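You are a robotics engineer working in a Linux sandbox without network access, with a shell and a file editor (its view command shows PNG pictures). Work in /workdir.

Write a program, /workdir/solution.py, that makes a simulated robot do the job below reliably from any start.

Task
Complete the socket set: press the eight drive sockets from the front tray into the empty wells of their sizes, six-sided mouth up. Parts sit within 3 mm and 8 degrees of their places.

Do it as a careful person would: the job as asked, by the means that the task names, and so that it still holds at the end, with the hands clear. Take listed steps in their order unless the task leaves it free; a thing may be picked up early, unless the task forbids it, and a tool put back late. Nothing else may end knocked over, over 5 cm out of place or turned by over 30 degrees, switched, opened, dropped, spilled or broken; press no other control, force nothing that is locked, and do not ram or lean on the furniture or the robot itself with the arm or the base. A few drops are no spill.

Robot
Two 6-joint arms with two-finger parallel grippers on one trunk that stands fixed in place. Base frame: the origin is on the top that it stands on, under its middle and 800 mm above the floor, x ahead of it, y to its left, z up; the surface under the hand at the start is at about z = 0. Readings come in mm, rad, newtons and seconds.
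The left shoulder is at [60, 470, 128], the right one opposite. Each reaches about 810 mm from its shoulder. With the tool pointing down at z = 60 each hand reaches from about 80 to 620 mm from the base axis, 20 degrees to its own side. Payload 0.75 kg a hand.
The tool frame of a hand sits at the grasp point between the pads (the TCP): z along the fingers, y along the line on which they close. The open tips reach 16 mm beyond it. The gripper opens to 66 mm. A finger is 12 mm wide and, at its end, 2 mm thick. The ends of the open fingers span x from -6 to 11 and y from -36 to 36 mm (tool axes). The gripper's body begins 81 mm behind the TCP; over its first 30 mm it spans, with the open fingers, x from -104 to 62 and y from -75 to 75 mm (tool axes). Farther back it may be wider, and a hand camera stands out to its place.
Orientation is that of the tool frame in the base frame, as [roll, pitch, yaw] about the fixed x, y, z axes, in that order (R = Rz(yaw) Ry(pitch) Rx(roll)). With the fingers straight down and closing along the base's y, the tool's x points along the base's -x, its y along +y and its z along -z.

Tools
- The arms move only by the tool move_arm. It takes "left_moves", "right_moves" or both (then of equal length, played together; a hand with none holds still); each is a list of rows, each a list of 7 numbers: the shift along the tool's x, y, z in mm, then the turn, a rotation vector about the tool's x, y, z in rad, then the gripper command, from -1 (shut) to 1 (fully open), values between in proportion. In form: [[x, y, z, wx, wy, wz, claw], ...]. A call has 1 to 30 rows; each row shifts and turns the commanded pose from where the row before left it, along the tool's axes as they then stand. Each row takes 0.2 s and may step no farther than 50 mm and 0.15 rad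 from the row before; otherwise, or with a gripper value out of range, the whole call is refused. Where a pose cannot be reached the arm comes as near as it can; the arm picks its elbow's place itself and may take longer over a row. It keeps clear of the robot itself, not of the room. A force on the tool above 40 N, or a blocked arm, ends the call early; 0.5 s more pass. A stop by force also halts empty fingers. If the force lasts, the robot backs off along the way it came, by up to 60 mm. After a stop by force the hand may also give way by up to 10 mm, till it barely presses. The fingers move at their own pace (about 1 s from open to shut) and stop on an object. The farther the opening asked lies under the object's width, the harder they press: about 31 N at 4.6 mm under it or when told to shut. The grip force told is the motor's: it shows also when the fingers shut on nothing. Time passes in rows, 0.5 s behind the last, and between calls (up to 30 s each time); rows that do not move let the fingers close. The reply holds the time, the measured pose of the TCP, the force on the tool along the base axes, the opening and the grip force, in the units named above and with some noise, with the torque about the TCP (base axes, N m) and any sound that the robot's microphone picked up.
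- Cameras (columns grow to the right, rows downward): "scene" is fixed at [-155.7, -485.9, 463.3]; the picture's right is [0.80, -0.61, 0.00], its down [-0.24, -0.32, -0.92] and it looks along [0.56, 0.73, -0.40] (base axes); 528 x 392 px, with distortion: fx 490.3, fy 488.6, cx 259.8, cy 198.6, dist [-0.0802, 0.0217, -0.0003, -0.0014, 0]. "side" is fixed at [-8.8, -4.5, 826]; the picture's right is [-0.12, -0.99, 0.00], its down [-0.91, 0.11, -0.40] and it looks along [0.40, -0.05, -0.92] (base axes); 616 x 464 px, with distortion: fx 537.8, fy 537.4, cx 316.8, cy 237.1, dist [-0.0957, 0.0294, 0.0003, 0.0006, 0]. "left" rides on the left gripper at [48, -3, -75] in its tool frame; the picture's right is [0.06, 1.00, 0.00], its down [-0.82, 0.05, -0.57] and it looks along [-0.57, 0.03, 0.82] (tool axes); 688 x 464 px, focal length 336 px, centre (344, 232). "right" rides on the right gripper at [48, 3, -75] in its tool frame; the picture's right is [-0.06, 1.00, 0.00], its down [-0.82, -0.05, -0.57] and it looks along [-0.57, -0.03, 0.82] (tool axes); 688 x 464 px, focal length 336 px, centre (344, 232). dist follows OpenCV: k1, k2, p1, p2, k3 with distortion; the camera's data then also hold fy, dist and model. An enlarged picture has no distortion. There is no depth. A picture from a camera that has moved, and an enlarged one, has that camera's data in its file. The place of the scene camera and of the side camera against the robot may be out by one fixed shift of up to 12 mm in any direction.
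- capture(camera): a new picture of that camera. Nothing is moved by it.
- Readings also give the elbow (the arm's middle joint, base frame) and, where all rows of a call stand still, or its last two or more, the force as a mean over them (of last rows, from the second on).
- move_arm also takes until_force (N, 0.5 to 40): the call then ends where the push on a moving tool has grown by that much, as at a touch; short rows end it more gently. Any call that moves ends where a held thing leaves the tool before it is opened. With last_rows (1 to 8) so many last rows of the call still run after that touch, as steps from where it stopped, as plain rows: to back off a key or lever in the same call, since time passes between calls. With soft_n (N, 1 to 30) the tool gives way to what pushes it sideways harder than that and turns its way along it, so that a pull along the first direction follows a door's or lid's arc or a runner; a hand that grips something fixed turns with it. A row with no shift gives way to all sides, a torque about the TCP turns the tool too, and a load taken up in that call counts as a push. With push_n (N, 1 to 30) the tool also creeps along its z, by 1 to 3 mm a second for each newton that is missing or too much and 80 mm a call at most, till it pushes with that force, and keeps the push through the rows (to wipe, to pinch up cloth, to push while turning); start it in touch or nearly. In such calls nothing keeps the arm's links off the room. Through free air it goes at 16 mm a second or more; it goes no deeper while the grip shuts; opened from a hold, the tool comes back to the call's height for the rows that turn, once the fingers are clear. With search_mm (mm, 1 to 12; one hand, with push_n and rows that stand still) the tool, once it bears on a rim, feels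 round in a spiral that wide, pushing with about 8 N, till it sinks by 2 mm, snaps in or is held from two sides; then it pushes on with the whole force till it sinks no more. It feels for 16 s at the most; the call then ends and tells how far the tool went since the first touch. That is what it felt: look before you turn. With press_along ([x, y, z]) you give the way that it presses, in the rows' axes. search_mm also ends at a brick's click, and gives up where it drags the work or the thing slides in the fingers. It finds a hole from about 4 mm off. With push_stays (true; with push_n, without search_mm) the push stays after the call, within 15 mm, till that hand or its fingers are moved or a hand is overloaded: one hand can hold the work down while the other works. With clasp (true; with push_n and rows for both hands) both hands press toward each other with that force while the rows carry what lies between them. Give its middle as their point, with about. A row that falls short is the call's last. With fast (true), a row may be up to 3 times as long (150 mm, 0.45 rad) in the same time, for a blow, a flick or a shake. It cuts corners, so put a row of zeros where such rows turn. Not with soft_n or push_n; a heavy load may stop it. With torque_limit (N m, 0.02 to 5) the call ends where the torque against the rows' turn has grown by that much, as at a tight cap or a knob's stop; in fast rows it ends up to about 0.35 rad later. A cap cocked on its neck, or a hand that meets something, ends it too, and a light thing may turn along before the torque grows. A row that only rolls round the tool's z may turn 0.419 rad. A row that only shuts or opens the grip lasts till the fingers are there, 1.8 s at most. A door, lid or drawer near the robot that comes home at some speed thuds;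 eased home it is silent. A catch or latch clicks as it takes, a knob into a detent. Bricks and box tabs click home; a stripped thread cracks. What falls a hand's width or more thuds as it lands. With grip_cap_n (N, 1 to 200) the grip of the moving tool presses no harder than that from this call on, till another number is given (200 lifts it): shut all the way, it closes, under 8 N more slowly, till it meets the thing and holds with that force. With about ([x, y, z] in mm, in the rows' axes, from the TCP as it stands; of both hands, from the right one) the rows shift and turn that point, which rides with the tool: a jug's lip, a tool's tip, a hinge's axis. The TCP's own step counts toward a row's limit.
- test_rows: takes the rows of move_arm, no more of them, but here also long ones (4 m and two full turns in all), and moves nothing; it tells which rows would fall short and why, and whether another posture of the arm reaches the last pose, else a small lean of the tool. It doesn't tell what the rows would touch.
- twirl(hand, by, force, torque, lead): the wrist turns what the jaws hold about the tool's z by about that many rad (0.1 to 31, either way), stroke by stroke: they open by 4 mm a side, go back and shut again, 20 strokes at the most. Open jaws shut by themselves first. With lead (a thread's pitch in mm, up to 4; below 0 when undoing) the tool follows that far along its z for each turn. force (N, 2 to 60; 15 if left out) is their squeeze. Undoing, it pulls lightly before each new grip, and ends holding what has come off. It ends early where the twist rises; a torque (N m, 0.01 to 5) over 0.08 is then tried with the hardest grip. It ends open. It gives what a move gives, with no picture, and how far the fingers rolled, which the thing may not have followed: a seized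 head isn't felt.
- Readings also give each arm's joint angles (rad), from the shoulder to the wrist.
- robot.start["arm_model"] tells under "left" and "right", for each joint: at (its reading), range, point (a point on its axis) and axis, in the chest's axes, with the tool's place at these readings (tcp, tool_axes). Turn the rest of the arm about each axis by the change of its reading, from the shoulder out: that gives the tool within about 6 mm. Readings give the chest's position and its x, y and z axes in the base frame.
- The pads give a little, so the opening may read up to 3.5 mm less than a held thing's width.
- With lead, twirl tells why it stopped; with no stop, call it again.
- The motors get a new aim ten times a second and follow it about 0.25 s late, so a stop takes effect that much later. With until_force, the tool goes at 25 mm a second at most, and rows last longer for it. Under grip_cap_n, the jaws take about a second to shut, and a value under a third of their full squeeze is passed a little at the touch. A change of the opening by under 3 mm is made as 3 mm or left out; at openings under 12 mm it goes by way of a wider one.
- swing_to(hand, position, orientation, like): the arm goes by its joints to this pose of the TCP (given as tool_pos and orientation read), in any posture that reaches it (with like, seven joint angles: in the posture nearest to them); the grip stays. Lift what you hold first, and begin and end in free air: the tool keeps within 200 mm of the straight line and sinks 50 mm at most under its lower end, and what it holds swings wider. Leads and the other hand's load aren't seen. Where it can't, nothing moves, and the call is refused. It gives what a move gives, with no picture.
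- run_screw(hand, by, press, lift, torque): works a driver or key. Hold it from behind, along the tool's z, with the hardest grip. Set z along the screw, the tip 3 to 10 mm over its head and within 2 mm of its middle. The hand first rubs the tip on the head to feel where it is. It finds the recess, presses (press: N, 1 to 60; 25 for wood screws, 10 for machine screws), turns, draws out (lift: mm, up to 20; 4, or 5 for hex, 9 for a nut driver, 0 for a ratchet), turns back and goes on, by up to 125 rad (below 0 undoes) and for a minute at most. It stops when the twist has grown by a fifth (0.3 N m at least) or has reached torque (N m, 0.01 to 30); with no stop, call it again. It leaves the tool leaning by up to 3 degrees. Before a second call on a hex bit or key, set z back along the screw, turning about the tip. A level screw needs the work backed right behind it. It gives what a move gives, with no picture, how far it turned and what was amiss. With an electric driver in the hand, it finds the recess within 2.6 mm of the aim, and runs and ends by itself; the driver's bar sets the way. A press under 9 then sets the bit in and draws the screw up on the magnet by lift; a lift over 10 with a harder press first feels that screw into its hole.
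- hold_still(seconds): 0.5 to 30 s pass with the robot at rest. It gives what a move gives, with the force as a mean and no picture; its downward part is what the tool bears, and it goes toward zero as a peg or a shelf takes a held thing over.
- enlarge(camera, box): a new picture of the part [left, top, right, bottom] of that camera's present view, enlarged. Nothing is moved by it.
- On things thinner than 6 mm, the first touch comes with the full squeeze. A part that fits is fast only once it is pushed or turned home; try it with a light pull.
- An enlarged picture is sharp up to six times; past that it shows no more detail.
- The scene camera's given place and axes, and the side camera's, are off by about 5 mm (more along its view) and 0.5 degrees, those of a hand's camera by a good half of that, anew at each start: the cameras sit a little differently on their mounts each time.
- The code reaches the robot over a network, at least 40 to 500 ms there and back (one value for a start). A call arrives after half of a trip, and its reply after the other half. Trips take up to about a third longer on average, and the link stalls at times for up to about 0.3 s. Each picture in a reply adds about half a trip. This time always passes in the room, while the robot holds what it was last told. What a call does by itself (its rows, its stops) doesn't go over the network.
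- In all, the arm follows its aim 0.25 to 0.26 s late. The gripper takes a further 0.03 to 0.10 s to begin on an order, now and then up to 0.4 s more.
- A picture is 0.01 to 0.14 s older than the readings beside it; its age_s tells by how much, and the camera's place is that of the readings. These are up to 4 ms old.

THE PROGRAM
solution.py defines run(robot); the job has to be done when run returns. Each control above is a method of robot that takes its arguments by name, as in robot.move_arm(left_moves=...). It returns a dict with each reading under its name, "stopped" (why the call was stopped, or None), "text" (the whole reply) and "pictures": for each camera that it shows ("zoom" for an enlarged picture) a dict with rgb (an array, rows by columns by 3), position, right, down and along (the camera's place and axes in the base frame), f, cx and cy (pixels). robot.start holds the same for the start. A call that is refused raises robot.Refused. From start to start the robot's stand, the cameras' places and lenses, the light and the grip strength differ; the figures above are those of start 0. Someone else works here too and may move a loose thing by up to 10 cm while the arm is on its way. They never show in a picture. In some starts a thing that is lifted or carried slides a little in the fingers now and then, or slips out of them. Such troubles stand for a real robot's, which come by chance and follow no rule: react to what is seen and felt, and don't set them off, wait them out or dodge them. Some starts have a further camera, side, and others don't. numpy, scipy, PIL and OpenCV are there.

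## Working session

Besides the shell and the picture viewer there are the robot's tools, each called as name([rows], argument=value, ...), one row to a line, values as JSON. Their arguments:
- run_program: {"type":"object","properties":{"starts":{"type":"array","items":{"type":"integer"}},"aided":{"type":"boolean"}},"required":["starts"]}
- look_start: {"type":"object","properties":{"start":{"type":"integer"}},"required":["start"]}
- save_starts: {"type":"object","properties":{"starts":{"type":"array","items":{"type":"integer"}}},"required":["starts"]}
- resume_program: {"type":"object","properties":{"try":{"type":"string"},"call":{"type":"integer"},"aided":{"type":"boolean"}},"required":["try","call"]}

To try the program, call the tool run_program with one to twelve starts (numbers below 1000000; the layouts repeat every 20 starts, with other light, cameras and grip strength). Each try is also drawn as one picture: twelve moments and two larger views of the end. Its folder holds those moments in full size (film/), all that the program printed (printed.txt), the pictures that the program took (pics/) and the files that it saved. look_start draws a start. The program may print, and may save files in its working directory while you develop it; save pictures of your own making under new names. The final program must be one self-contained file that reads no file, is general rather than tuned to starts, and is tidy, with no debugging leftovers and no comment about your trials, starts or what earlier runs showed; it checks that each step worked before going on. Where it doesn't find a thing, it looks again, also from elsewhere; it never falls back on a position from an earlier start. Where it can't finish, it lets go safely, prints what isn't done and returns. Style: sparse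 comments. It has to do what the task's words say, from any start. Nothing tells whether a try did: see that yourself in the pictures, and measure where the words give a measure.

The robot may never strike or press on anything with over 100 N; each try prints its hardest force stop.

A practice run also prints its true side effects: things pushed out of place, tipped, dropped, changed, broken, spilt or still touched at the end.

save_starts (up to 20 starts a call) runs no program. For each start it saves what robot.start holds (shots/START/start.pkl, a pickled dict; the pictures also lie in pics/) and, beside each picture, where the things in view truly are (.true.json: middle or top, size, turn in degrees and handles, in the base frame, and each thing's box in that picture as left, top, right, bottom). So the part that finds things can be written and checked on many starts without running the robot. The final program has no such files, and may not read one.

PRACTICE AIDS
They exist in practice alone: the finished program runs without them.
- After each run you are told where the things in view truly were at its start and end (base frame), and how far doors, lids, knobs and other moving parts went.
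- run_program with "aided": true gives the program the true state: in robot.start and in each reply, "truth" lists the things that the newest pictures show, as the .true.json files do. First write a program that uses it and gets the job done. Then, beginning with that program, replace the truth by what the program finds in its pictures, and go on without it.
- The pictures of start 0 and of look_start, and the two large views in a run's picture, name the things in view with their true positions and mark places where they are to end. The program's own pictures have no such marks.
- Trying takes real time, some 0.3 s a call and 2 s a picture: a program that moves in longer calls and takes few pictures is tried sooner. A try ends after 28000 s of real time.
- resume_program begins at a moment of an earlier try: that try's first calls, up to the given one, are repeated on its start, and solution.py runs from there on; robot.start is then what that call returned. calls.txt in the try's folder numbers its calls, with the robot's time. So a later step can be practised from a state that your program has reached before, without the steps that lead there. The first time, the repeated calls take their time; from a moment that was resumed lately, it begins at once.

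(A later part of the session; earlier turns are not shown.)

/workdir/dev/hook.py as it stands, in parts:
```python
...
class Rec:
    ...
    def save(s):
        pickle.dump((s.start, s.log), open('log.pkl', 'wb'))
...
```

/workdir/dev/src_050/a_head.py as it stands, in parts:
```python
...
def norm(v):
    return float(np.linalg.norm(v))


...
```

run_program(starts=[74,75,76,77,78,82,120,121,123,124,126,127], aided=false)

```text
start 74: the program ran to its end; ended at 1281 s after 943 calls; force stops 0; side effects: none; picture: runs/060_start74/film.png
truly, at the start (base frame, mm): three-eighths drive socket middle [261.0, 108.0, 23.0], turned -90.0 degrees; three-eighths drive socket middle [260.0, -64.0, 23.0], turned -90.0 degrees; three-eighths drive socket middle [260.0, 22.0, 23.0], turned 83.0 degrees; three-eighths drive socket middle [279.0, 151.0, 21.0], turned 83.0 degrees; three-eighths drive socket middle [260.0, -150.0, 21.0], turned 78.0 degrees; three-eighths drive socket middle [278.0, -21.0, 21.0], turned 87.0 degrees; quarter drive socket middle [279.0, 65.0, 20.0], turned 80.0 degrees; quarter drive socket middle [270.0, -116.0, 20.0], turned -9.0 degrees; small ratchet release button middle [352.0, 163.0, 36.0], slid to -0.0 (shut 0.0, open 2.0); small ratchet reversing lever middle [351.0, 144.0, 36.0], turned to -24.0 degrees (shut -24.0, open 24.0); large ratchet release button middle [421.0, 166.0, 36.0], slid to -0.0 (shut 0.0, open 2.0); large ratchet reversing lever middle [419.0, 142.0, 36.0], turned to -24.0 degrees (shut -24.0, open 24.0); three-eighths drive socket middle [378.0, 219.0, 25.0], turned -111.0 degrees; quarter drive socket middle [351.0, 218.0, 26.0], turned 150.0 degrees; three-eighths drive socket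 middle [398.0, 218.0, 25.0], turned 164.0 degrees; small ratchet middle [352.0, 102.0, 30.0], turned -90.0 degrees
truly, at the end (base frame, mm): three-eighths drive socket middle [458.0, 29.0, 23.0], turned 18.0 degrees; three-eighths drive socket middle [459.0, 96.0, 23.0], turned -119.0 degrees; three-eighths drive socket middle [460.0, -57.0, 23.0], turned 102.0 degrees; three-eighths drive socket middle [462.0, 175.0, 25.0], turned 46.0 degrees; three-eighths drive socket middle [463.0, -151.0, 25.0], turned 109.0 degrees; three-eighths drive socket middle [437.0, 217.0, 25.0], turned 151.0 degrees; quarter drive socket middle [275.0, -218.0, 26.0], turned 12.0 degrees; quarter drive socket middle [229.0, 220.0, 26.0], turned 61.0 degrees; flange nut middle [260.0, 282.0, 23.0], turned -90.0 degrees; wide stud washer middle [260.0, 282.0, 19.0], turned -90.0 degrees; flange nut middle [371.0, 278.0, 23.0], turned -90.0 degrees; steel parts dish middle [270.0, -430.0, 21.0], turned -90.0 degrees; wide stud washer middle [371.0, 278.0, 19.0], turned -90.0 degrees; quarter drive socket middle [292.0, -218.0, 26.0], turned 153.0 degrees; quarter drive socket middle [274.0, 220.0, 26.0], turned 90.0 degrees; quarter drive socket middle [291.0, 220.0, 26.0], turned 88.0 degrees
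truly, parts that move: small ratchet release button slides from 0 (shut) to 2 (open) mm: -0 at the start, -0 to -0 on the way, -0 at the end; small ratchet reversing lever turns from -24 (shut) to 24 (open) degrees: -24 at the start, -24 to -24 on the way, -24 at the end; large ratchet release button slides from 0 (shut) to 2 (open) mm: -0 at the start, -0 to -0 on the way, -0 at the end; large ratchet reversing lever turns from -24 (shut) to 24 (open) degrees: -24 at the start, -24 to -24 on the way, -24 at the end
a move fell short: stopped in row 14 (left hand): the held thing left the tool; the commanded pose is now the measured one
all 8 sockets are seated

start 75: the program ran to its end; ended at 795 s after 526 calls; force stops 0; side effects: none; picture: runs/060_start75/film.png
truly, at the start (base frame, mm): three-eighths drive socket middle [261.0, 108.0, 23.0], turned -90.0 degrees; three-eighths drive socket middle [260.0, -64.0, 23.0], turned -90.0 degrees; three-eighths drive socket middle [260.0, 22.0, 23.0], turned 83.0 degrees; three-eighths drive socket middle [279.0, 151.0, 21.0], turned 83.0 degrees; three-eighths drive socket middle [260.0, -150.0, 21.0], turned 78.0 degrees; three-eighths drive socket middle [278.0, -21.0, 21.0], turned 87.0 degrees; quarter drive socket middle [279.0, 65.0, 20.0], turned 80.0 degrees; quarter drive socket middle [270.0, -116.0, 20.0], turned -9.0 degrees; nylon pouch middle [383.0, -106.0, 28.0]; small ratchet reversing lever middle [351.0, 144.0, 36.0], turned to -24.0 degrees (shut -24.0, open 24.0); small ratchet release button middle [352.0, 163.0, 36.0], slid to -0.0 (shut 0.0, open 2.0); quarter drive socket middle [329.0, -218.0, 26.0], turned -115.0 degrees; quarter drive socket middle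 [310.0, -218.0, 26.0], turned 87.0 degrees; quarter drive socket middle [350.0, -218.0, 26.0], turned 6.0 degrees; quarter drive socket middle [292.0, -218.0, 26.0], turned 153.0 degrees; small ratchet middle [352.0, 102.0, 30.0], turned -90.0 degrees
truly, at the end (base frame, mm): three-eighths drive socket middle [458.0, 29.0, 23.0], turned -121.0 degrees; three-eighths drive socket middle [459.0, 97.0, 23.0], turned -113.0 degrees; three-eighths drive socket middle [460.0, -56.0, 23.0], turned 100.0 degrees; three-eighths drive socket middle [462.0, 175.0, 25.0], turned 46.0 degrees; three-eighths drive socket middle [463.0, -151.0, 25.0], turned 112.0 degrees; three-eighths drive socket middle [438.0, 218.0, 25.0], turned 151.0 degrees; quarter drive socket middle [275.0, -218.0, 26.0], turned 9.0 degrees; quarter drive socket middle [228.0, 220.0, 26.0], turned 60.0 degrees; flange nut middle [260.0, 282.0, 23.0], turned -90.0 degrees; wide stud washer middle [260.0, 282.0, 19.0], turned -90.0 degrees; flange nut middle [371.0, 278.0, 23.0], turned -90.0 degrees; wide stud washer middle [371.0, 278.0, 19.0], turned -90.0 degrees; steel parts dish middle [270.0, -430.0, 21.0], turned -90.0 degrees; quarter drive socket middle [292.0, -218.0, 26.0], turned 153.0 degrees; quarter drive socket middle [310.0, -218.0, 26.0], turned 87.0 degrees; quarter drive socket middle [259.0, -218.0, 26.0], turned -12.0 degrees
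truly, parts that move: small ratchet reversing lever turns from -24 (shut) to 24 (open) degrees: -24 at the start, -24 to -24 on the way, -24 at the end; small ratchet release button slides from 0 (shut) to 2 (open) mm: -0 at the start, -0 to -0 on the way, -0 at the end; large ratchet release button slides from 0 (shut) to 2 (open) mm: -0 at the start, -0 to -0 on the way, -0 at the end; large ratchet reversing lever turns from -24 (shut) to 24 (open) degrees: -24 at the start, -24 to -24 on the way, -24 at the end
all 8 sockets are seated

start 76: the program ran to its end; ended at 758 s after 544 calls; force stops 0; side effects: none; picture: runs/060_start76/film.png
truly, at the start (base frame, mm): three-eighths drive socket middle [261.0, 108.0, 23.0], turned -90.0 degrees; three-eighths drive socket middle [260.0, -64.0, 23.0], turned -90.0 degrees; three-eighths drive socket middle [260.0, 22.0, 23.0], turned 83.0 degrees; three-eighths drive socket middle [279.0, 151.0, 21.0], turned 83.0 degrees; three-eighths drive socket middle [260.0, -150.0, 21.0], turned 78.0 degrees; three-eighths drive socket middle [278.0, -21.0, 21.0], turned 87.0 degrees; quarter drive socket middle [279.0, 65.0, 20.0], turned 80.0 degrees; quarter drive socket middle [270.0, -116.0, 20.0], turned -9.0 degrees; small ratchet release button middle [352.0, 163.0, 36.0], slid to -0.0 (shut 0.0, open 2.0); large ratchet release button middle [421.0, 166.0, 36.0], slid to -0.0 (shut 0.0, open 2.0); small ratchet reversing lever middle [351.0, 144.0, 36.0], turned to -24.0 degrees (shut -24.0, open 24.0); large ratchet reversing lever middle [419.0, 142.0, 36.0], turned to -24.0 degrees (shut -24.0, open 24.0); three-eighths drive socket middle [378.0, 219.0, 25.0], turned -111.0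 degrees; three-eighths drive socket middle [398.0, 218.0, 25.0], turned 164.0 degrees; quarter drive socket middle [351.0, 218.0, 26.0], turned 150.0 degrees; three-eighths drive socket middle [418.0, 217.0, 25.0], turned 129.0 degrees
truly, at the end (base frame, mm): three-eighths drive socket middle [457.0, 30.0, 23.0], turned -123.0 degrees; three-eighths drive socket middle [459.0, 97.0, 23.0], turned -109.0 degrees; three-eighths drive socket middle [459.0, -57.0, 23.0], turned 106.0 degrees; three-eighths drive socket middle [462.0, 174.0, 25.0], turned 56.0 degrees; three-eighths drive socket middle [462.0, -151.0, 25.0], turned 121.0 degrees; three-eighths drive socket middle [438.0, 217.0, 25.0], turned 147.0 degrees; quarter drive socket middle [275.0, -218.0, 26.0], turned 5.0 degrees; quarter drive socket middle [228.0, 221.0, 26.0], turned 73.0 degrees; flange nut middle [260.0, 282.0, 23.0], turned -90.0 degrees; wide stud washer middle [260.0, 282.0, 19.0], turned -90.0 degrees; flange nut middle [371.0, 278.0, 23.0], turned -90.0 degrees; wide stud washer middle [371.0, 278.0, 19.0], turned -90.0 degrees; quarter drive socket middle [291.0, 220.0, 26.0], turned 88.0 degrees; quarter drive socket middle [310.0, 221.0, 26.0], turned 89.0 degrees; quarter drive socket middle [274.0, 220.0, 26.0], turned 90.0 degrees; quarter drive socket middle [329.0, 220.0, 26.0], turned -42.0 degrees
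truly, parts that move: small ratchet release button slides from 0 (shut) to 2 (open) mm: -0 at the start, -0 to -0 on the way, -0 at the end; large ratchet release button slides from 0 (shut) to 2 (open) mm: -0 at the start, -0 to -0 on the way, -0 at the end; small ratchet reversing lever turns from -24 (shut) to 24 (open) degrees: -24 at the start, -24 to -24 on the way, -24 at the end; large ratchet reversing lever turns from -24 (shut) to 24 (open) degrees: -24 at the start, -24 to -24 on the way, -24 at the end
all 8 sockets are seated

start 77: the program ran to its end; ended at 840 s after 591 calls; force stops 0; side effects: none; picture: runs/060_start77/film.png
truly, at the start (base frame, mm): three-eighths drive socket middle [261.0, 108.0, 23.0], turned -90.0 degrees; three-eighths drive socket middle [260.0, -64.0, 23.0], turned -90.0 degrees; three-eighths drive socket middle [260.0, 22.0, 23.0], turned 83.0 degrees; three-eighths drive socket middle [279.0, 151.0, 21.0], turned 83.0 degrees; three-eighths drive socket middle [260.0, -150.0, 21.0], turned 78.0 degrees; three-eighths drive socket middle [278.0, -21.0, 21.0], turned 87.0 degrees; quarter drive socket middle [279.0, 65.0, 20.0], turned 80.0 degrees; quarter drive socket middle [270.0, -116.0, 20.0], turned -9.0 degrees; small ratchet reversing lever middle [351.0, 144.0, 36.0], turned to -24.0 degrees (shut -24.0, open 24.0); small ratchet release button middle [352.0, 163.0, 36.0], slid to -0.0 (shut 0.0, open 2.0); small ratchet middle [352.0, 102.0, 30.0], turned -90.0 degrees; nylon pouch middle [383.0, -106.0, 28.0]; quarter drive socket middle [329.0, 220.0, 26.0], turned -42.0 degrees; quarter drive socket middle [310.0, 220.0, 26.0], turned 89.0 degrees; large ratchet reversing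 lever middle [419.0, 142.0, 36.0], turned to -24.0 degrees (shut -24.0, open 24.0); quarter drive socket middle [351.0, 218.0, 26.0], turned 150.0 degrees
truly, at the end (base frame, mm): three-eighths drive socket middle [457.0, 29.0, 23.0], turned -124.0 degrees; three-eighths drive socket middle [458.0, 97.0, 23.0], turned -110.0 degrees; three-eighths drive socket middle [460.0, -56.0, 23.0], turned 100.0 degrees; three-eighths drive socket middle [462.0, 175.0, 25.0], turned 48.0 degrees; three-eighths drive socket middle [463.0, -150.0, 25.0], turned 107.0 degrees; three-eighths drive socket middle [437.0, 217.0, 25.0], turned 151.0 degrees; quarter drive socket middle [275.0, -218.0, 26.0], turned 18.0 degrees; quarter drive socket middle [228.0, 221.0, 26.0], turned 64.0 degrees; flange nut middle [260.0, 282.0, 23.0], turned -90.0 degrees; wide stud washer middle [260.0, 282.0, 19.0], turned -90.0 degrees; flange nut middle [371.0, 278.0, 23.0], turned -90.0 degrees; steel parts dish middle [270.0, -430.0, 21.0], turned -90.0 degrees; wide stud washer middle [371.0, 278.0, 19.0], turned -90.0 degrees; quarter drive socket middle [291.0, 220.0, 26.0], turned 88.0 degrees; quarter drive socket middle [274.0, 220.0, 26.0], turned 90.0 degrees; quarter drive socket middle [310.0, 221.0, 26.0], turned 89.0 degrees
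truly, parts that move: small ratchet reversing lever turns from -24 (shut) to 24 (open) degrees: -24 at the start, -24 to -24 on the way, -24 at the end; small ratchet release button slides from 0 (shut) to 2 (open) mm: -0 at the start, -0 to -0 on the way, -0 at the end; large ratchet reversing lever turns from -24 (shut) to 24 (open) degrees: -24 at the start, -24 to -24 on the way, -24 at the end; large ratchet release button slides from 0 (shut) to 2 (open) mm: -0 at the start, -0 to -0 on the way, -0 at the end
all 8 sockets are seated

start 78: the program ran to its end; ended at 755 s after 569 calls; force stops 0; side effects: none; picture: runs/060_start78/film.png
truly, at the start (base frame, mm): three-eighths drive socket middle [261.0, 108.0, 23.0], turned -90.0 degrees; three-eighths drive socket middle [260.0, -64.0, 23.0], turned -90.0 degrees; three-eighths drive socket middle [260.0, 22.0, 23.0], turned 83.0 degrees; three-eighths drive socket middle [279.0, 151.0, 21.0], turned 83.0 degrees; three-eighths drive socket middle [260.0, -150.0, 21.0], turned 78.0 degrees; three-eighths drive socket middle [278.0, -21.0, 21.0], turned 87.0 degrees; quarter drive socket middle [279.0, 65.0, 20.0], turned 80.0 degrees; quarter drive socket middle [270.0, -116.0, 20.0], turned -9.0 degrees; small ratchet reversing lever middle [351.0, 144.0, 36.0], turned to -24.0 degrees (shut -24.0, open 24.0); small ratchet release button middle [352.0, 163.0, 36.0], slid to -0.0 (shut 0.0, open 2.0); small ratchet middle [352.0, 102.0, 30.0], turned -90.0 degrees; large ratchet reversing lever middle [419.0, 142.0, 36.0], turned to -24.0 degrees (shut -24.0, open 24.0); large ratchet release button middle [421.0, 166.0, 36.0], slid to -0.0 (shut 0.0, open 2.0); spinner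 handle middle [385.0, 93.0, 24.0], turned -102.0 degrees; large ratchet middle [420.0, 81.0, 28.0], turned -90.0 degrees; quarter drive socket middle [351.0, 218.0, 26.0], turned 150.0 degrees
truly, at the end (base frame, mm): three-eighths drive socket middle [458.0, 29.0, 23.0], turned -120.0 degrees; three-eighths drive socket middle [459.0, 97.0, 23.0], turned -110.0 degrees; three-eighths drive socket middle [460.0, -56.0, 23.0], turned 95.0 degrees; three-eighths drive socket middle [461.0, 174.0, 25.0], turned 52.0 degrees; three-eighths drive socket middle [463.0, -152.0, 25.0], turned 109.0 degrees; three-eighths drive socket middle [438.0, 217.0, 25.0], turned 149.0 degrees; quarter drive socket middle [275.0, -218.0, 26.0], turned 12.0 degrees; quarter drive socket middle [228.0, 220.0, 26.0], turned 71.0 degrees; flange nut middle [260.0, 282.0, 23.0], turned -90.0 degrees; wide stud washer middle [260.0, 282.0, 19.0], turned -90.0 degrees; flange nut middle [371.0, 278.0, 23.0], turned -90.0 degrees; wide stud washer middle [371.0, 278.0, 19.0], turned -90.0 degrees; steel parts dish middle [270.0, -430.0, 21.0], turned -90.0 degrees; quarter drive socket middle [292.0, -218.0, 26.0], turned 153.0 degrees; quarter drive socket middle [310.0, -218.0, 26.0], turned 87.0 degrees; quarter drive socket middle [291.0, 220.0, 26.0], turned 88.0 degrees
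truly, parts that move: small ratchet reversing lever turns from -24 (shut) to 24 (open) degrees: -24 at the start, -24 to -24 on the way, -24 at the end; small ratchet release button slides from 0 (shut) to 2 (open) mm: -0 at the start, -0 to -0 on the way, -0 at the end; large ratchet reversing lever turns from -24 (shut) to 24 (open) degrees: -24 at the start, -24 to -24 on the way, -24 at the end; large ratchet release button slides from 0 (shut) to 2 (open) mm: -0 at the start, -0 to -0 on the way, -0 at the end
all 8 sockets are seated

start 82: the program ran to its end; ended at 1096 s after 800 calls; force stops 0; side effects: none; picture: runs/060_start82/film.png
truly, at the start (base frame, mm): three-eighths drive socket middle [261.0, 108.0, 23.0], turned -90.0 degrees; three-eighths drive socket middle [260.0, -64.0, 23.0], turned -90.0 degrees; three-eighths drive socket middle [260.0, 22.0, 23.0], turned 83.0 degrees; three-eighths drive socket middle [279.0, 151.0, 21.0], turned 83.0 degrees; three-eighths drive socket middle [260.0, -150.0, 21.0], turned 78.0 degrees; three-eighths drive socket middle [278.0, -21.0, 21.0], turned 87.0 degrees; quarter drive socket middle [279.0, 65.0, 20.0], turned 80.0 degrees; quarter drive socket middle [270.0, -116.0, 20.0], turned -9.0 degrees; small ratchet reversing lever middle [351.0, 144.0, 36.0], turned to -24.0 degrees (shut -24.0, open 24.0); small ratchet release button middle [352.0, 163.0, 36.0], slid to -0.0 (shut 0.0, open 2.0); small ratchet middle [352.0, 102.0, 30.0], turned -90.0 degrees; large ratchet reversing lever middle [419.0, 142.0, 36.0], turned to -24.0 degrees (shut -24.0, open 24.0); large ratchet release button middle [421.0, 166.0, 36.0], slid to -0.0 (shut 0.0, open 2.0);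 quarter drive socket middle [329.0, 220.0, 26.0], turned -42.0 degrees; quarter drive socket middle [310.0, 220.0, 26.0], turned 89.0 degrees; quarter drive socket middle [351.0, 218.0, 26.0], turned 150.0 degrees
truly, at the end (base frame, mm): three-eighths drive socket middle [458.0, 29.0, 23.0], turned -120.0 degrees; three-eighths drive socket middle [459.0, 97.0, 23.0], turned -114.0 degrees; three-eighths drive socket middle [460.0, -56.0, 23.0], turned 104.0 degrees; three-eighths drive socket middle [461.0, 175.0, 25.0], turned 47.0 degrees; three-eighths drive socket middle [463.0, -151.0, 25.0], turned 107.0 degrees; three-eighths drive socket middle [438.0, 217.0, 25.0], turned 149.0 degrees; quarter drive socket middle [275.0, -218.0, 26.0], turned -37.0 degrees; quarter drive socket middle [228.0, 221.0, 26.0], turned 58.0 degrees; flange nut middle [260.0, 282.0, 23.0], turned -90.0 degrees; wide stud washer middle [260.0, 282.0, 19.0], turned -90.0 degrees; flange nut middle [371.0, 278.0, 23.0], turned -90.0 degrees; steel parts dish middle [270.0, -430.0, 21.0], turned -90.0 degrees; wide stud washer middle [371.0, 278.0, 19.0], turned -90.0 degrees; quarter drive socket middle [292.0, -218.0, 26.0], turned 155.0 degrees; quarter drive socket middle [311.0, -218.0, 26.0], turned 87.0 degrees; quarter drive socket middle [259.0, -218.0, 26.0], turned -12.0 degrees
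truly, parts that move: small ratchet reversing lever turns from -24 (shut) to 24 (open) degrees: -24 at the start, -24 to -24 on the way, -24 at the end; small ratchet release button slides from 0 (shut) to 2 (open) mm: -0 at the start, -0 to -0 on the way, -0 at the end; large ratchet reversing lever turns from -24 (shut) to 24 (open) degrees: -24 at the start, -24 to -24 on the way, -24 at the end; large ratchet release button slides from 0 (shut) to 2 (open) mm: -0 at the start, -0 to -0 on the way, -0 at the end
the socket of 14 x 25 mm goes back for a new grasp
all 8 sockets are seated

start 120: the program ran to its end; ended at 885 s after 541 calls; force stops 0; side effects: none; picture: runs/060_start120/film.png
truly, at the start (base frame, mm): three-eighths drive socket middle [311.0, 108.0, 23.0], turned -90.0 degrees; three-eighths drive socket middle [310.0, -64.0, 23.0], turned -90.0 degrees; three-eighths drive socket middle [310.0, 22.0, 23.0], turned 83.0 degrees; three-eighths drive socket middle [329.0, 151.0, 21.0], turned 83.0 degrees; three-eighths drive socket middle [310.0, -150.0, 21.0], turned 78.0 degrees; three-eighths drive socket middle [328.0, -21.0, 21.0], turned 87.0 degrees; quarter drive socket middle [329.0, 65.0, 20.0], turned 80.0 degrees; quarter drive socket middle [320.0, -116.0, 20.0], turned -9.0 degrees; small ratchet reversing lever middle [401.0, 144.0, 36.0], turned to -24.0 degrees (shut -24.0, open 24.0); small ratchet release button middle [402.0, 163.0, 36.0], slid to -0.0 (shut 0.0, open 2.0); small ratchet middle [402.0, 102.0, 30.0], turned -90.0 degrees; nylon pouch middle [433.0, -106.0, 28.0]; quarter drive socket middle [324.0, 220.0, 26.0], turned 90.0 degrees; quarter drive socket middle [341.0,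 220.0, 26.0], turned 88.0 degrees; quarter drive socket middle [307.0, 220.0, 26.0], turned -105.0 degrees; quarter drive socket middle [292.0, 220.0, 26.0], turned 36.0 degrees
truly, at the end (base frame, mm): three-eighths drive socket middle [508.0, 30.0, 23.0], turned -75.0 degrees; three-eighths drive socket middle [509.0, 96.0, 23.0], turned -121.0 degrees; three-eighths drive socket middle [510.0, -56.0, 23.0], turned 109.0 degrees; three-eighths drive socket middle [512.0, 175.0, 25.0], turned 41.0 degrees; three-eighths drive socket middle [513.0, -151.0, 25.0], turned 118.0 degrees; three-eighths drive socket middle [487.0, 218.0, 25.0], turned 149.0 degrees; quarter drive socket middle [325.0, -218.0, 26.0], turned 11.0 degrees; quarter drive socket middle [278.0, 220.0, 26.0], turned 53.0 degrees; flange nut middle [310.0, 282.0, 23.0], turned -90.0 degrees; wide stud washer middle [310.0, 282.0, 19.0], turned -90.0 degrees; quarter drive socket middle [279.0, -218.0, 26.0], turned -173.0 degrees; steel parts dish middle [320.0, -430.0, 21.0], turned -90.0 degrees; quarter drive socket middle [294.0, -218.0, 26.0], turned 159.0 degrees; quarter drive socket middle [264.0, -218.0, 26.0], turned -21.0 degrees; quarter drive socket middle [309.0, -218.0, 26.0], turned -12.0 degrees; quarter drive socket middle [292.0, 220.0, 26.0], turned 36.0 degrees
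truly, parts that move: small ratchet reversing lever turns from -24 (shut) to 24 (open) degrees: -24 at the start, -24 to -24 on the way, -24 at the end; small ratchet release button slides from 0 (shut) to 2 (open) mm: -0 at the start, -0 to -0 on the way, -0 at the end; large ratchet release button slides from 0 (shut) to 2 (open) mm: -0 at the start, -0 to -0 on the way, -0 at the end; large ratchet reversing lever turns from -24 (shut) to 24 (open) degrees: -24 at the start, -24 to -24 on the way, -24 at the end
all 8 sockets are seated

start 121: the program ran to its end; ended at 1020 s after 706 calls; force stops 0; side effects: none; picture: runs/060_start121/film.png
truly, at the start (base frame, mm): three-eighths drive socket middle [261.0, 58.0, 23.0], turned -90.0 degrees; three-eighths drive socket middle [260.0, -114.0, 23.0], turned -90.0 degrees; three-eighths drive socket middle [260.0, -28.0, 23.0], turned 83.0 degrees; three-eighths drive socket middle [279.0, 101.0, 21.0], turned 83.0 degrees; three-eighths drive socket middle [260.0, -200.0, 21.0], turned 78.0 degrees; three-eighths drive socket middle [278.0, -71.0, 21.0], turned 87.0 degrees; quarter drive socket middle [279.0, 15.0, 20.0], turned 80.0 degrees; quarter drive socket middle [270.0, -166.0, 20.0], turned -9.0 degrees; small ratchet reversing lever middle [351.0, 94.0, 36.0], turned to -24.0 degrees (shut -24.0, open 24.0); small ratchet release button middle [352.0, 113.0, 36.0], slid to -0.0 (shut 0.0, open 2.0); small ratchet middle [352.0, 52.0, 30.0], turned -90.0 degrees; large ratchet reversing lever middle [419.0, 92.0, 36.0], turned to -24.0 degrees (shut -24.0, open 24.0); large ratchet release button middle [421.0, 116.0, 36.0], slid to -0.0 (shut 0.0, open 2.0);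 quarter drive socket middle [351.0, 168.0, 26.0], turned 150.0 degrees; quarter drive socket middle [329.0, 170.0, 26.0], turned -42.0 degrees; quarter drive socket middle [310.0, 170.0, 26.0], turned 89.0 degrees
truly, at the end (base frame, mm): three-eighths drive socket middle [458.0, -19.0, 23.0], turned -144.0 degrees; three-eighths drive socket middle [458.0, 46.0, 23.0], turned -106.0 degrees; three-eighths drive socket middle [460.0, -106.0, 23.0], turned 102.0 degrees; three-eighths drive socket middle [461.0, 125.0, 25.0], turned 54.0 degrees; three-eighths drive socket middle [463.0, -201.0, 25.0], turned 119.0 degrees; three-eighths drive socket middle [438.0, 167.0, 25.0], turned 151.0 degrees; quarter drive socket middle [275.0, -268.0, 26.0], turned 10.0 degrees; quarter drive socket middle [229.0, 170.0, 26.0], turned 21.0 degrees; quarter drive socket middle [292.0, -268.0, 26.0], turned 153.0 degrees; quarter drive socket middle [259.0, -268.0, 26.0], turned -12.0 degrees; quarter drive socket middle [310.0, -268.0, 26.0], turned 87.0 degrees; quarter drive socket middle [244.0, -268.0, 26.0], turned 159.0 degrees; quarter drive socket middle [329.0, -268.0, 26.0], turned -115.0 degrees; quarter drive socket middle [229.0, -268.0, 26.0], turned -173.0 degrees; quarter drive socket middle [350.0, -268.0, 26.0], turned 6.0 degrees; quarter drive socket middle [214.0, -268.0, 26.0], turned -21.0 degrees
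truly, parts that move: small ratchet reversing lever turns from -24 (shut) to 24 (open) degrees: -24 at the start, -24 to -24 on the way, -24 at the end; small ratchet release button slides from 0 (shut) to 2 (open) mm: -0 at the start, -0 to -0 on the way, -0 at the end; large ratchet reversing lever turns from -24 (shut) to 24 (open) degrees: -24 at the start, -24 to -24 on the way, -24 at the end; large ratchet release button slides from 0 (shut) to 2 (open) mm: -0 at the start, -0 to -0 on the way, -0 at the end
the socket of 28 x 30 mm goes back for a new grasp
the socket of 11 x 25 mm goes back for a new grasp
all 8 sockets are seated

start 123: the program ran to its end; ended at 698 s after 543 calls; force stops 0; side effects: none; picture: runs/060_start123/film.png
truly, at the start (base frame, mm): three-eighths drive socket middle [311.0, 108.0, 23.0], turned -90.0 degrees; three-eighths drive socket middle [310.0, -64.0, 23.0], turned -90.0 degrees; three-eighths drive socket middle [310.0, 22.0, 23.0], turned 83.0 degrees; three-eighths drive socket middle [329.0, 151.0, 21.0], turned 83.0 degrees; three-eighths drive socket middle [310.0, -150.0, 21.0], turned 78.0 degrees; three-eighths drive socket middle [328.0, -21.0, 21.0], turned 87.0 degrees; quarter drive socket middle [329.0, 65.0, 20.0], turned 80.0 degrees; quarter drive socket middle [320.0, -116.0, 20.0], turned -9.0 degrees; nylon pouch middle [433.0, -106.0, 28.0]; quarter drive socket middle [342.0, -218.0, 26.0], turned 153.0 degrees; quarter drive socket middle [309.0, -218.0, 26.0], turned -12.0 degrees; quarter drive socket middle [294.0, -218.0, 26.0], turned 159.0 degrees; quarter drive socket middle [360.0, -218.0, 26.0], turned 87.0 degrees; quarter drive socket middle [307.0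, 220.0, 26.0], turned -105.0 degrees; quarter drive socket middle [292.0, 220.0, 26.0], turned 36.0 degrees; quarter drive socket middle [279.0, -218.0, 26.0], turned -173.0 degrees
truly, at the end (base frame, mm): three-eighths drive socket middle [508.0, 30.0, 23.0], turned -76.0 degrees; three-eighths drive socket middle [509.0, 96.0, 23.0], turned -116.0 degrees; three-eighths drive socket middle [510.0, -56.0, 23.0], turned 113.0 degrees; three-eighths drive socket middle [512.0, 174.0, 25.0], turned 40.0 degrees; three-eighths drive socket middle [513.0, -151.0, 25.0], turned 119.0 degrees; three-eighths drive socket middle [488.0, 217.0, 25.0], turned 147.0 degrees; quarter drive socket middle [325.0, -218.0, 26.0], turned 11.0 degrees; quarter drive socket middle [278.0, 220.0, 26.0], turned 56.0 degrees; flange nut middle [310.0, 282.0, 23.0], turned -90.0 degrees; wide stud washer middle [310.0, 282.0, 19.0], turned -90.0 degrees; steel parts dish middle [320.0, -430.0, 21.0], turned -90.0 degrees; quarter drive socket middle [279.0, -218.0, 26.0], turned -173.0 degrees; quarter drive socket middle [294.0, -218.0, 26.0], turned 159.0 degrees; quarter drive socket middle [264.0, -218.0, 26.0], turned -21.0 degrees; quarter drive socket middle [309.0, -218.0, 26.0], turned -12.0 degrees; quarter drive socket middle [293.0, 220.0, 26.0], turned 36.0 degrees
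truly, parts that move: small ratchet reversing lever turns from -24 (shut) to 24 (open) degrees: -24 at the start, -24 to -24 on the way, -24 at the end; small ratchet release button slides from 0 (shut) to 2 (open) mm: -0 at the start, -0 to -0 on the way, -0 at the end; large ratchet release button slides from 0 (shut) to 2 (open) mm: -0 at the start, -0 to -0 on the way, -0 at the end; large ratchet reversing lever turns from -24 (shut) to 24 (open) degrees: -24 at the start, -24 to -24 on the way, -24 at the end
all 8 sockets are seated

start 124: the program ran to its end; ended at 833 s after 653 calls; force stops 0; side effects: none; picture: runs/060_start124/film.png
truly, at the start (base frame, mm): three-eighths drive socket middle [261.0, 58.0, 23.0], turned -90.0 degrees; three-eighths drive socket middle [260.0, -114.0, 23.0], turned -90.0 degrees; three-eighths drive socket middle [260.0, -28.0, 23.0], turned 83.0 degrees; three-eighths drive socket middle [279.0, 101.0, 21.0], turned 83.0 degrees; three-eighths drive socket middle [260.0, -200.0, 21.0], turned 78.0 degrees; three-eighths drive socket middle [278.0, -71.0, 21.0], turned 87.0 degrees; quarter drive socket middle [279.0, 15.0, 20.0], turned 80.0 degrees; quarter drive socket middle [270.0, -166.0, 20.0], turned -9.0 degrees; nylon pouch middle [383.0, -156.0, 28.0]; quarter drive socket middle [350.0, -268.0, 26.0], turned 6.0 degrees; quarter drive socket middle [329.0, -268.0, 26.0], turned -115.0 degrees; quarter drive socket middle [310.0, -268.0, 26.0], turned 87.0 degrees; three-eighths drive socket middle [390.0, -268.0, 25.0], turned 120.0 degrees; quarter drive socket middle [292.0, -268.0, 26.0], turned 153.0 degrees; three-eighths drive socket middle [412.0, -268.0, 25.0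], turned -112.0 degrees; three-eighths drive socket middle [434.0, -268.0, 25.0], turned 141.0 degrees
truly, at the end (base frame, mm): three-eighths drive socket middle [458.0, -20.0, 23.0], turned -119.0 degrees; three-eighths drive socket middle [459.0, 46.0, 23.0], turned -113.0 degrees; three-eighths drive socket middle [460.0, -106.0, 23.0], turned 108.0 degrees; three-eighths drive socket middle [462.0, 125.0, 25.0], turned 54.0 degrees; three-eighths drive socket middle [463.0, -201.0, 25.0], turned 117.0 degrees; three-eighths drive socket middle [438.0, 167.0, 25.0], turned 151.0 degrees; quarter drive socket middle [275.0, -268.0, 26.0], turned 14.0 degrees; quarter drive socket middle [228.0, 170.0, 26.0], turned 19.0 degrees; quarter drive socket middle [292.0, -268.0, 26.0], turned 153.0 degrees; quarter drive socket middle [259.0, -268.0, 26.0], turned -12.0 degrees; quarter drive socket middle [244.0, -268.0, 26.0], turned 159.0 degrees; quarter drive socket middle [310.0, -268.0, 26.0], turned 87.0 degrees; quarter drive socket middle [229.0, -268.0, 26.0], turned -173.0 degrees; quarter drive socket middle [329.0, -268.0, 26.0], turned -115.0 degrees; quarter drive socket middle [214.0, -268.0, 26.0], turned -21.0 degrees; quarter drive socket middle [350.0, -268.0, 26.0], turned 6.0 degrees
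truly, parts that move: small ratchet reversing lever turns from -24 (shut) to 24 (open) degrees: -24 at the start, -24 to -24 on the way, -24 at the end; small ratchet release button slides from 0 (shut) to 2 (open) mm: -0 at the start, -0 to -0 on the way, -0 at the end; large ratchet release button slides from 0 (shut) to 2 (open) mm: -0 at the start, -0 to -0 on the way, -0 at the end; large ratchet reversing lever turns from -24 (shut) to 24 (open) degrees: -24 at the start, -24 to -24 on the way, -24 at the end
the socket of 28 x 30 mm is not where it was
the socket of 11 x 25 mm goes back for a new grasp
all 8 sockets are seated

start 126: the program ran to its end; ended at 812 s after 573 calls; force stops 0; side effects: none; picture: runs/060_start126/film.png
truly, at the start (base frame, mm): three-eighths drive socket middle [311.0, 108.0, 23.0], turned -90.0 degrees; three-eighths drive socket middle [310.0, -64.0, 23.0], turned -90.0 degrees; three-eighths drive socket middle [310.0, 22.0, 23.0], turned 83.0 degrees; three-eighths drive socket middle [329.0, 151.0, 21.0], turned 83.0 degrees; three-eighths drive socket middle [310.0, -150.0, 21.0], turned 78.0 degrees; three-eighths drive socket middle [328.0, -21.0, 21.0], turned 87.0 degrees; quarter drive socket middle [329.0, 65.0, 20.0], turned 80.0 degrees; quarter drive socket middle [320.0, -116.0, 20.0], turned -9.0 degrees; small ratchet reversing lever middle [401.0, 144.0, 36.0], turned to -24.0 degrees (shut -24.0, open 24.0); small ratchet release button middle [402.0, 163.0, 36.0], slid to -0.0 (shut 0.0, open 2.0); quarter drive socket middle [309.0, -218.0, 26.0], turned -12.0 degrees; quarter drive socket middle [342.0, -218.0, 26.0], turned 153.0 degrees; quarter drive socket middle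 [294.0, -218.0, 26.0], turned 159.0 degrees; quarter drive socket middle [360.0, -218.0, 26.0], turned 87.0 degrees; quarter drive socket middle [279.0, -218.0, 26.0], turned -173.0 degrees; quarter drive socket middle [379.0, -218.0, 26.0], turned -115.0 degrees
truly, at the end (base frame, mm): three-eighths drive socket middle [508.0, 30.0, 23.0], turned -77.0 degrees; three-eighths drive socket middle [508.0, 96.0, 23.0], turned -122.0 degrees; three-eighths drive socket middle [510.0, -56.0, 23.0], turned 109.0 degrees; three-eighths drive socket middle [512.0, 174.0, 25.0], turned 41.0 degrees; three-eighths drive socket middle [513.0, -151.0, 25.0], turned 121.0 degrees; three-eighths drive socket middle [488.0, 217.0, 25.0], turned 150.0 degrees; quarter drive socket middle [325.0, -218.0, 26.0], turned 12.0 degrees; quarter drive socket middle [278.0, 220.0, 26.0], turned 53.0 degrees; flange nut middle [310.0, 282.0, 23.0], turned -90.0 degrees; wide stud washer middle [310.0, 282.0, 19.0], turned -90.0 degrees; quarter drive socket middle [292.0, 220.0, 26.0], turned 36.0 degrees; quarter drive socket middle [264.0, 220.0, 26.0], turned 98.0 degrees; steel parts dish middle [320.0, -430.0, 21.0], turned -90.0 degrees; quarter drive socket middle [294.0, -218.0, 26.0], turned 159.0 degrees; quarter drive socket middle [307.0, 220.0, 26.0], turned -105.0 degrees; quarter drive socket middle [279.0, -218.0, 26.0], turned -173.0 degrees
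truly, parts that move: small ratchet reversing lever turns from -24 (shut) to 24 (open) degrees: -24 at the start, -24 to -24 on the way, -24 at the end; small ratchet release button slides from 0 (shut) to 2 (open) mm: -0 at the start, -0 to -0 on the way, -0 at the end; large ratchet release button slides from 0 (shut) to 2 (open) mm: -0 at the start, -0 to -0 on the way, -0 at the end; large ratchet reversing lever turns from -24 (shut) to 24 (open) degrees: -24 at the start, -24 to -24 on the way, -24 at the end
all 8 sockets are seated

start 127: the program ran to its end; ended at 849 s after 598 calls; force stops 0; side effects: none; picture: runs/060_start127/film.png
truly, at the start (base frame, mm): three-eighths drive socket middle [261.0, 58.0, 23.0], turned -90.0 degrees; three-eighths drive socket middle [260.0, -114.0, 23.0], turned -90.0 degrees; three-eighths drive socket middle [260.0, -28.0, 23.0], turned 83.0 degrees; three-eighths drive socket middle [279.0, 101.0, 21.0], turned 83.0 degrees; three-eighths drive socket middle [260.0, -200.0, 21.0], turned 78.0 degrees; three-eighths drive socket middle [278.0, -71.0, 21.0], turned 87.0 degrees; quarter drive socket middle [279.0, 15.0, 20.0], turned 80.0 degrees; quarter drive socket middle [270.0, -166.0, 20.0], turned -9.0 degrees; small ratchet reversing lever middle [351.0, 94.0, 36.0], turned to -24.0 degrees (shut -24.0, open 24.0); small ratchet release button middle [352.0, 113.0, 36.0], slid to -0.0 (shut 0.0, open 2.0); small ratchet middle [352.0, 52.0, 30.0], turned -90.0 degrees; large ratchet reversing lever middle [419.0, 92.0, 36.0], turned to -24.0 degrees (shut -24.0, open 24.0); large ratchet release button middle [421.0, 116.0, 36.0], slid to -0.0 (shut 0.0, open 2.0); quarter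 drive socket middle [350.0, -268.0, 26.0], turned 6.0 degrees; nylon pouch middle [383.0, -156.0, 28.0]; large ratchet middle [420.0, 31.0, 28.0], turned -90.0 degrees
truly, at the end (base frame, mm): three-eighths drive socket middle [458.0, -20.0, 23.0], turned -122.0 degrees; three-eighths drive socket middle [459.0, 46.0, 23.0], turned -108.0 degrees; three-eighths drive socket middle [460.0, -106.0, 23.0], turned 105.0 degrees; three-eighths drive socket middle [461.0, 124.0, 25.0], turned 55.0 degrees; three-eighths drive socket middle [463.0, -201.0, 25.0], turned 117.0 degrees; three-eighths drive socket middle [438.0, 168.0, 25.0], turned 143.0 degrees; quarter drive socket middle [275.0, -268.0, 26.0], turned 13.0 degrees; quarter drive socket middle [228.0, 170.0, 26.0], turned 19.0 degrees; quarter drive socket middle [292.0, -268.0, 26.0], turned 153.0 degrees; quarter drive socket middle [310.0, -268.0, 26.0], turned 87.0 degrees; quarter drive socket middle [259.0, -268.0, 26.0], turned -12.0 degrees; quarter drive socket middle [244.0, -268.0, 26.0], turned 159.0 degrees; quarter drive socket middle [329.0, -268.0, 26.0], turned -115.0 degrees; quarter drive socket middle [229.0, -268.0, 26.0], turned -173.0 degrees; quarter drive socket middle [350.0, -268.0, 26.0], turned 6.0 degrees; quarter drive socket middle [214.0, -268.0, 26.0], turned -21.0 degrees
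truly, parts that move: small ratchet reversing lever turns from -24 (shut) to 24 (open) degrees: -24 at the start, -24 to -24 on the way, -24 at the end; small ratchet release button slides from 0 (shut) to 2 (open) mm: -0 at the start, -0 to -0 on the way, -0 at the end; large ratchet reversing lever turns from -24 (shut) to 24 (open) degrees: -24 at the start, -24 to -24 on the way, -24 at the end; large ratchet release button slides from 0 (shut) to 2 (open) mm: -0 at the start, -0 to -0 on the way, -0 at the end
the socket of 28 x 30 mm is not where it was
the socket of 11 x 25 mm goes back for a new grasp
all 8 sockets are seated
```

View /workdir/runs/060_start74/film.png

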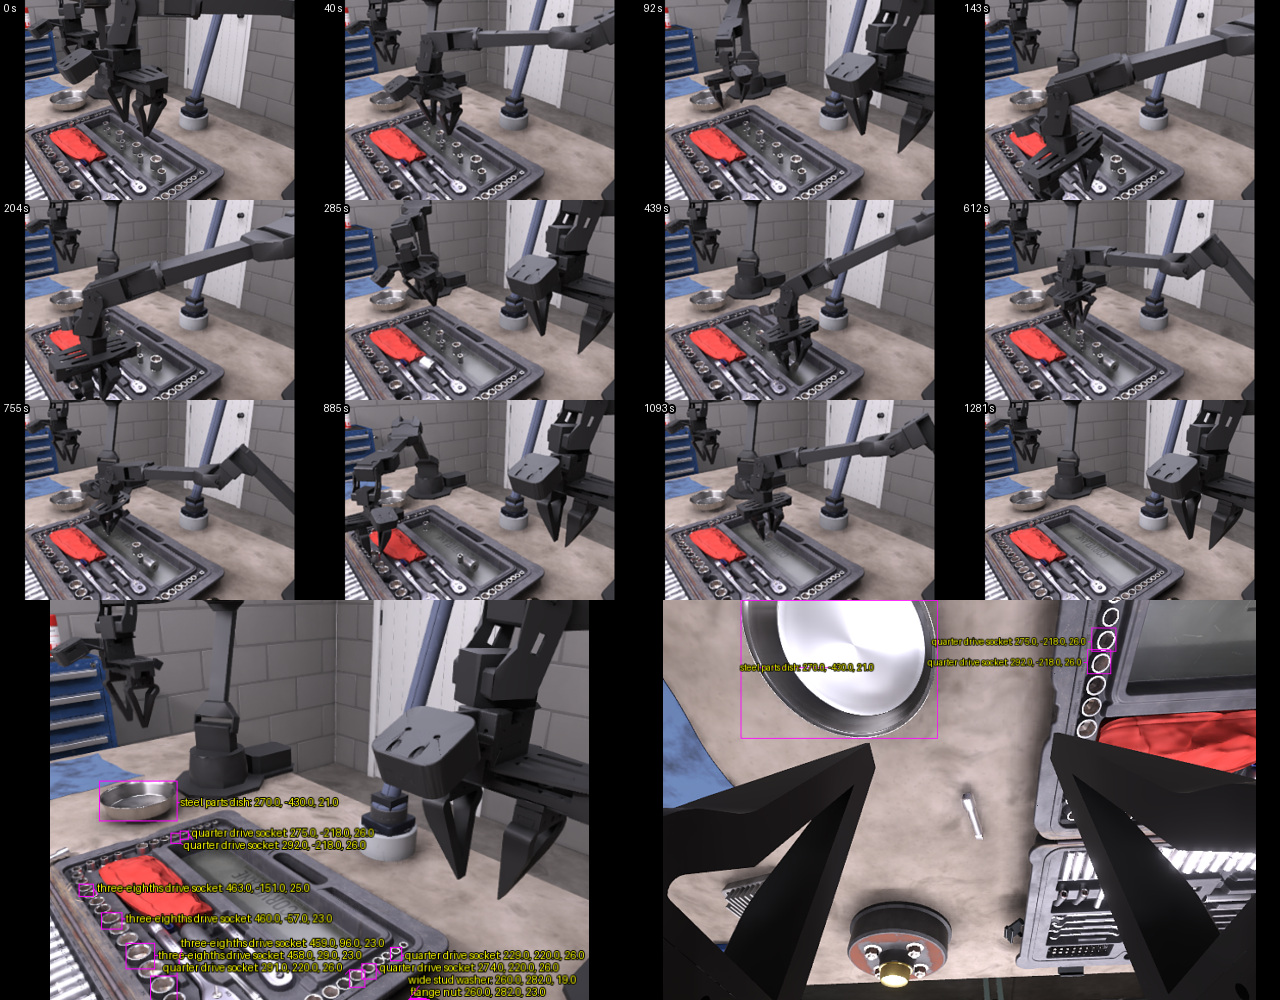

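```bash
cd /workdir; ls runs/060_start74; ls runs/060_start74/film; ls runs/060_start74/pics | wc -l; ls runs/060_start74/pics | tail -12; grep -n "left the tool" -B2 -A2 runs/060_start74/calls.txt | cut -c1-220; head -5 runs/060_start74/calls.txt | cut -c1-250; ls dev
```

```text
calls.txt
film
film.png
pics
printed.txt
solution.py
00_0s.png
01_40s.png
02_92s.png
03_143s.png
04_204s.png
05_285s.png
06_439s.png
07_612s.png
08_755s.png
09_885s.png
10_1093s.png
11_1281s.png
392
947_left.json
947_left.png
951_left.json
951_left.png
959_zoom.json
959_zoom.png
967_zoom.json
967_zoom.png
968_left.json
968_left.png
984_zoom.json
984_zoom.png
1 3.6 s move_arm
2 6.5 s move_arm
3 7.3 s move_arm
4 7.4 s capture
5 9.6 s move_arm
a0.txt
a1.txt
base.py
cs.py
d1.pkl
d2.pkl
drop.py
e1.py
e2.py
e3.py
e4.py
e5.py
e6.py
e7.py
e8.py
exp1.py
exp2.py
exp3.py
exp4.py
exp5.py
exp6.py
exp7.py
exp8.py
exp9.py
fake.py
final.sh
first.py
full.py
hook.py
kin.py
lab.py
mk.sh
q1.py
q2.py
q3.py
q4.py
q5.py
q6.py
q7.py
rp.py
sh1.py
sheet.py
sheet2.py
snap.py
solution_047.py
solution_051.py
src_025
src_026
src_033
src_037
src_041
src_046
src_047
src_050
src_old1
sv
sv.py
sv1.py
sv2.py
sv3.py
sv4.py
sv5.py
sv6.py
sv_new.txt
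sv_old.txt
t1.py
t2.py
t3.py
t4.py
t5.py
t6.py
topple.py
tr.sh
tr2.sh
u1.py
u10.py
u11.py
u12.py
u13.py
u14.py
u15.py
u2.py
u3.py
u4.py
u5.py
u6.py
u7.py
u8.py
u9.py
vis.py
w1.py
w2.py
w3.py
w4.py
w5.py
w6.py
w7.py
w8.py
w9.py
x1.py
y1.py
y2.py
y3.py
y4.py
y5.py
z1.py
z10.py
z11.py
z2.py
z3.py
z4.py
z5.py
z6.py
z7.py
z8.py
z9.py
```

```bash
cd /workdir; cat > dev/endsheet.py <<'E'
import sys, glob, json, re, numpy as np
from PIL import Image, ImageDraw
run = sys.argv[1]
A = np.array([(508,30),(508,97),(510,-57),(512,174),(513,-151),(488,217),(325,-218),(278,220)], float)
dirs = sorted(glob.glob('runs/%s_start*' % run), key=lambda d: int(d.split('start')[1]))
S = 120
sheet = Image.new('RGB', (8*S+40, len(dirs)*S))
for r, d in enumerate(dirs):
    st = int(d.split('start')[1]); m = st % 20
    off = (0,0) if m in (0,3,6,9) else (-50,-50) if m in (1,4,7,10) else (-50,0)
    zs = sorted(glob.glob(d+'/pics/*_zoom.json'), key=lambda f: int(f.split('/')[-1].split('_')[0]))
    metas = [(f, json.load(open(f))) for f in zs]
    for c, p in enumerate(A+off):
        P = np.array([*p, 38.0]); best = None
        for f, j in metas:
            C = np.array(j['position']); R = np.array([j['right'], j['down'], j['along']])
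            q = R @ (P-C)
            if q[2] > 0 and np.linalg.norm(P-C) < 150:
                u = q[:2]/q[2]*j['f']+[j['cx'], j['cy']]
                if abs(u[0]-344) < 150 and abs(u[1]-232) < 150 and j['f'] < 700: best = (f, u, j['f']/q[2])
        if best:
            f, u, k = best
            im = Image.open(f[:-4]+'png').convert('RGB')
            w, h = im.size; u = (w/2, h/2); R_ = 26*k
            sheet.paste(im.crop((int(u[0]-R_), int(u[1]-R_), int(u[0]+R_), int(u[1]+R_))).resize((S,S), Image.LANCZOS), (40+c*S, r*S))
    ImageDraw.Draw(sheet).text((4, r*S+50), str(st), fill='yellow')
sheet.save('v/end_%s.png' % run)
E
python dev/endsheet.py 060; python -c "
import json; print(json.load(open('/workdir/runs/060_start74/pics/984_zoom.json')))"
```

```text
{'position': [447.7, 90.7, 121.2], 'right': [0.9936, 0.1065, 0.0379], 'down': [0.0511, -0.7223, 0.6896], 'along': [0.1009, -0.6833, -0.7232], 'f': 1005.2, 'cx': 367.9, 'cy': 335.2, 'age_s': 0.057}
```

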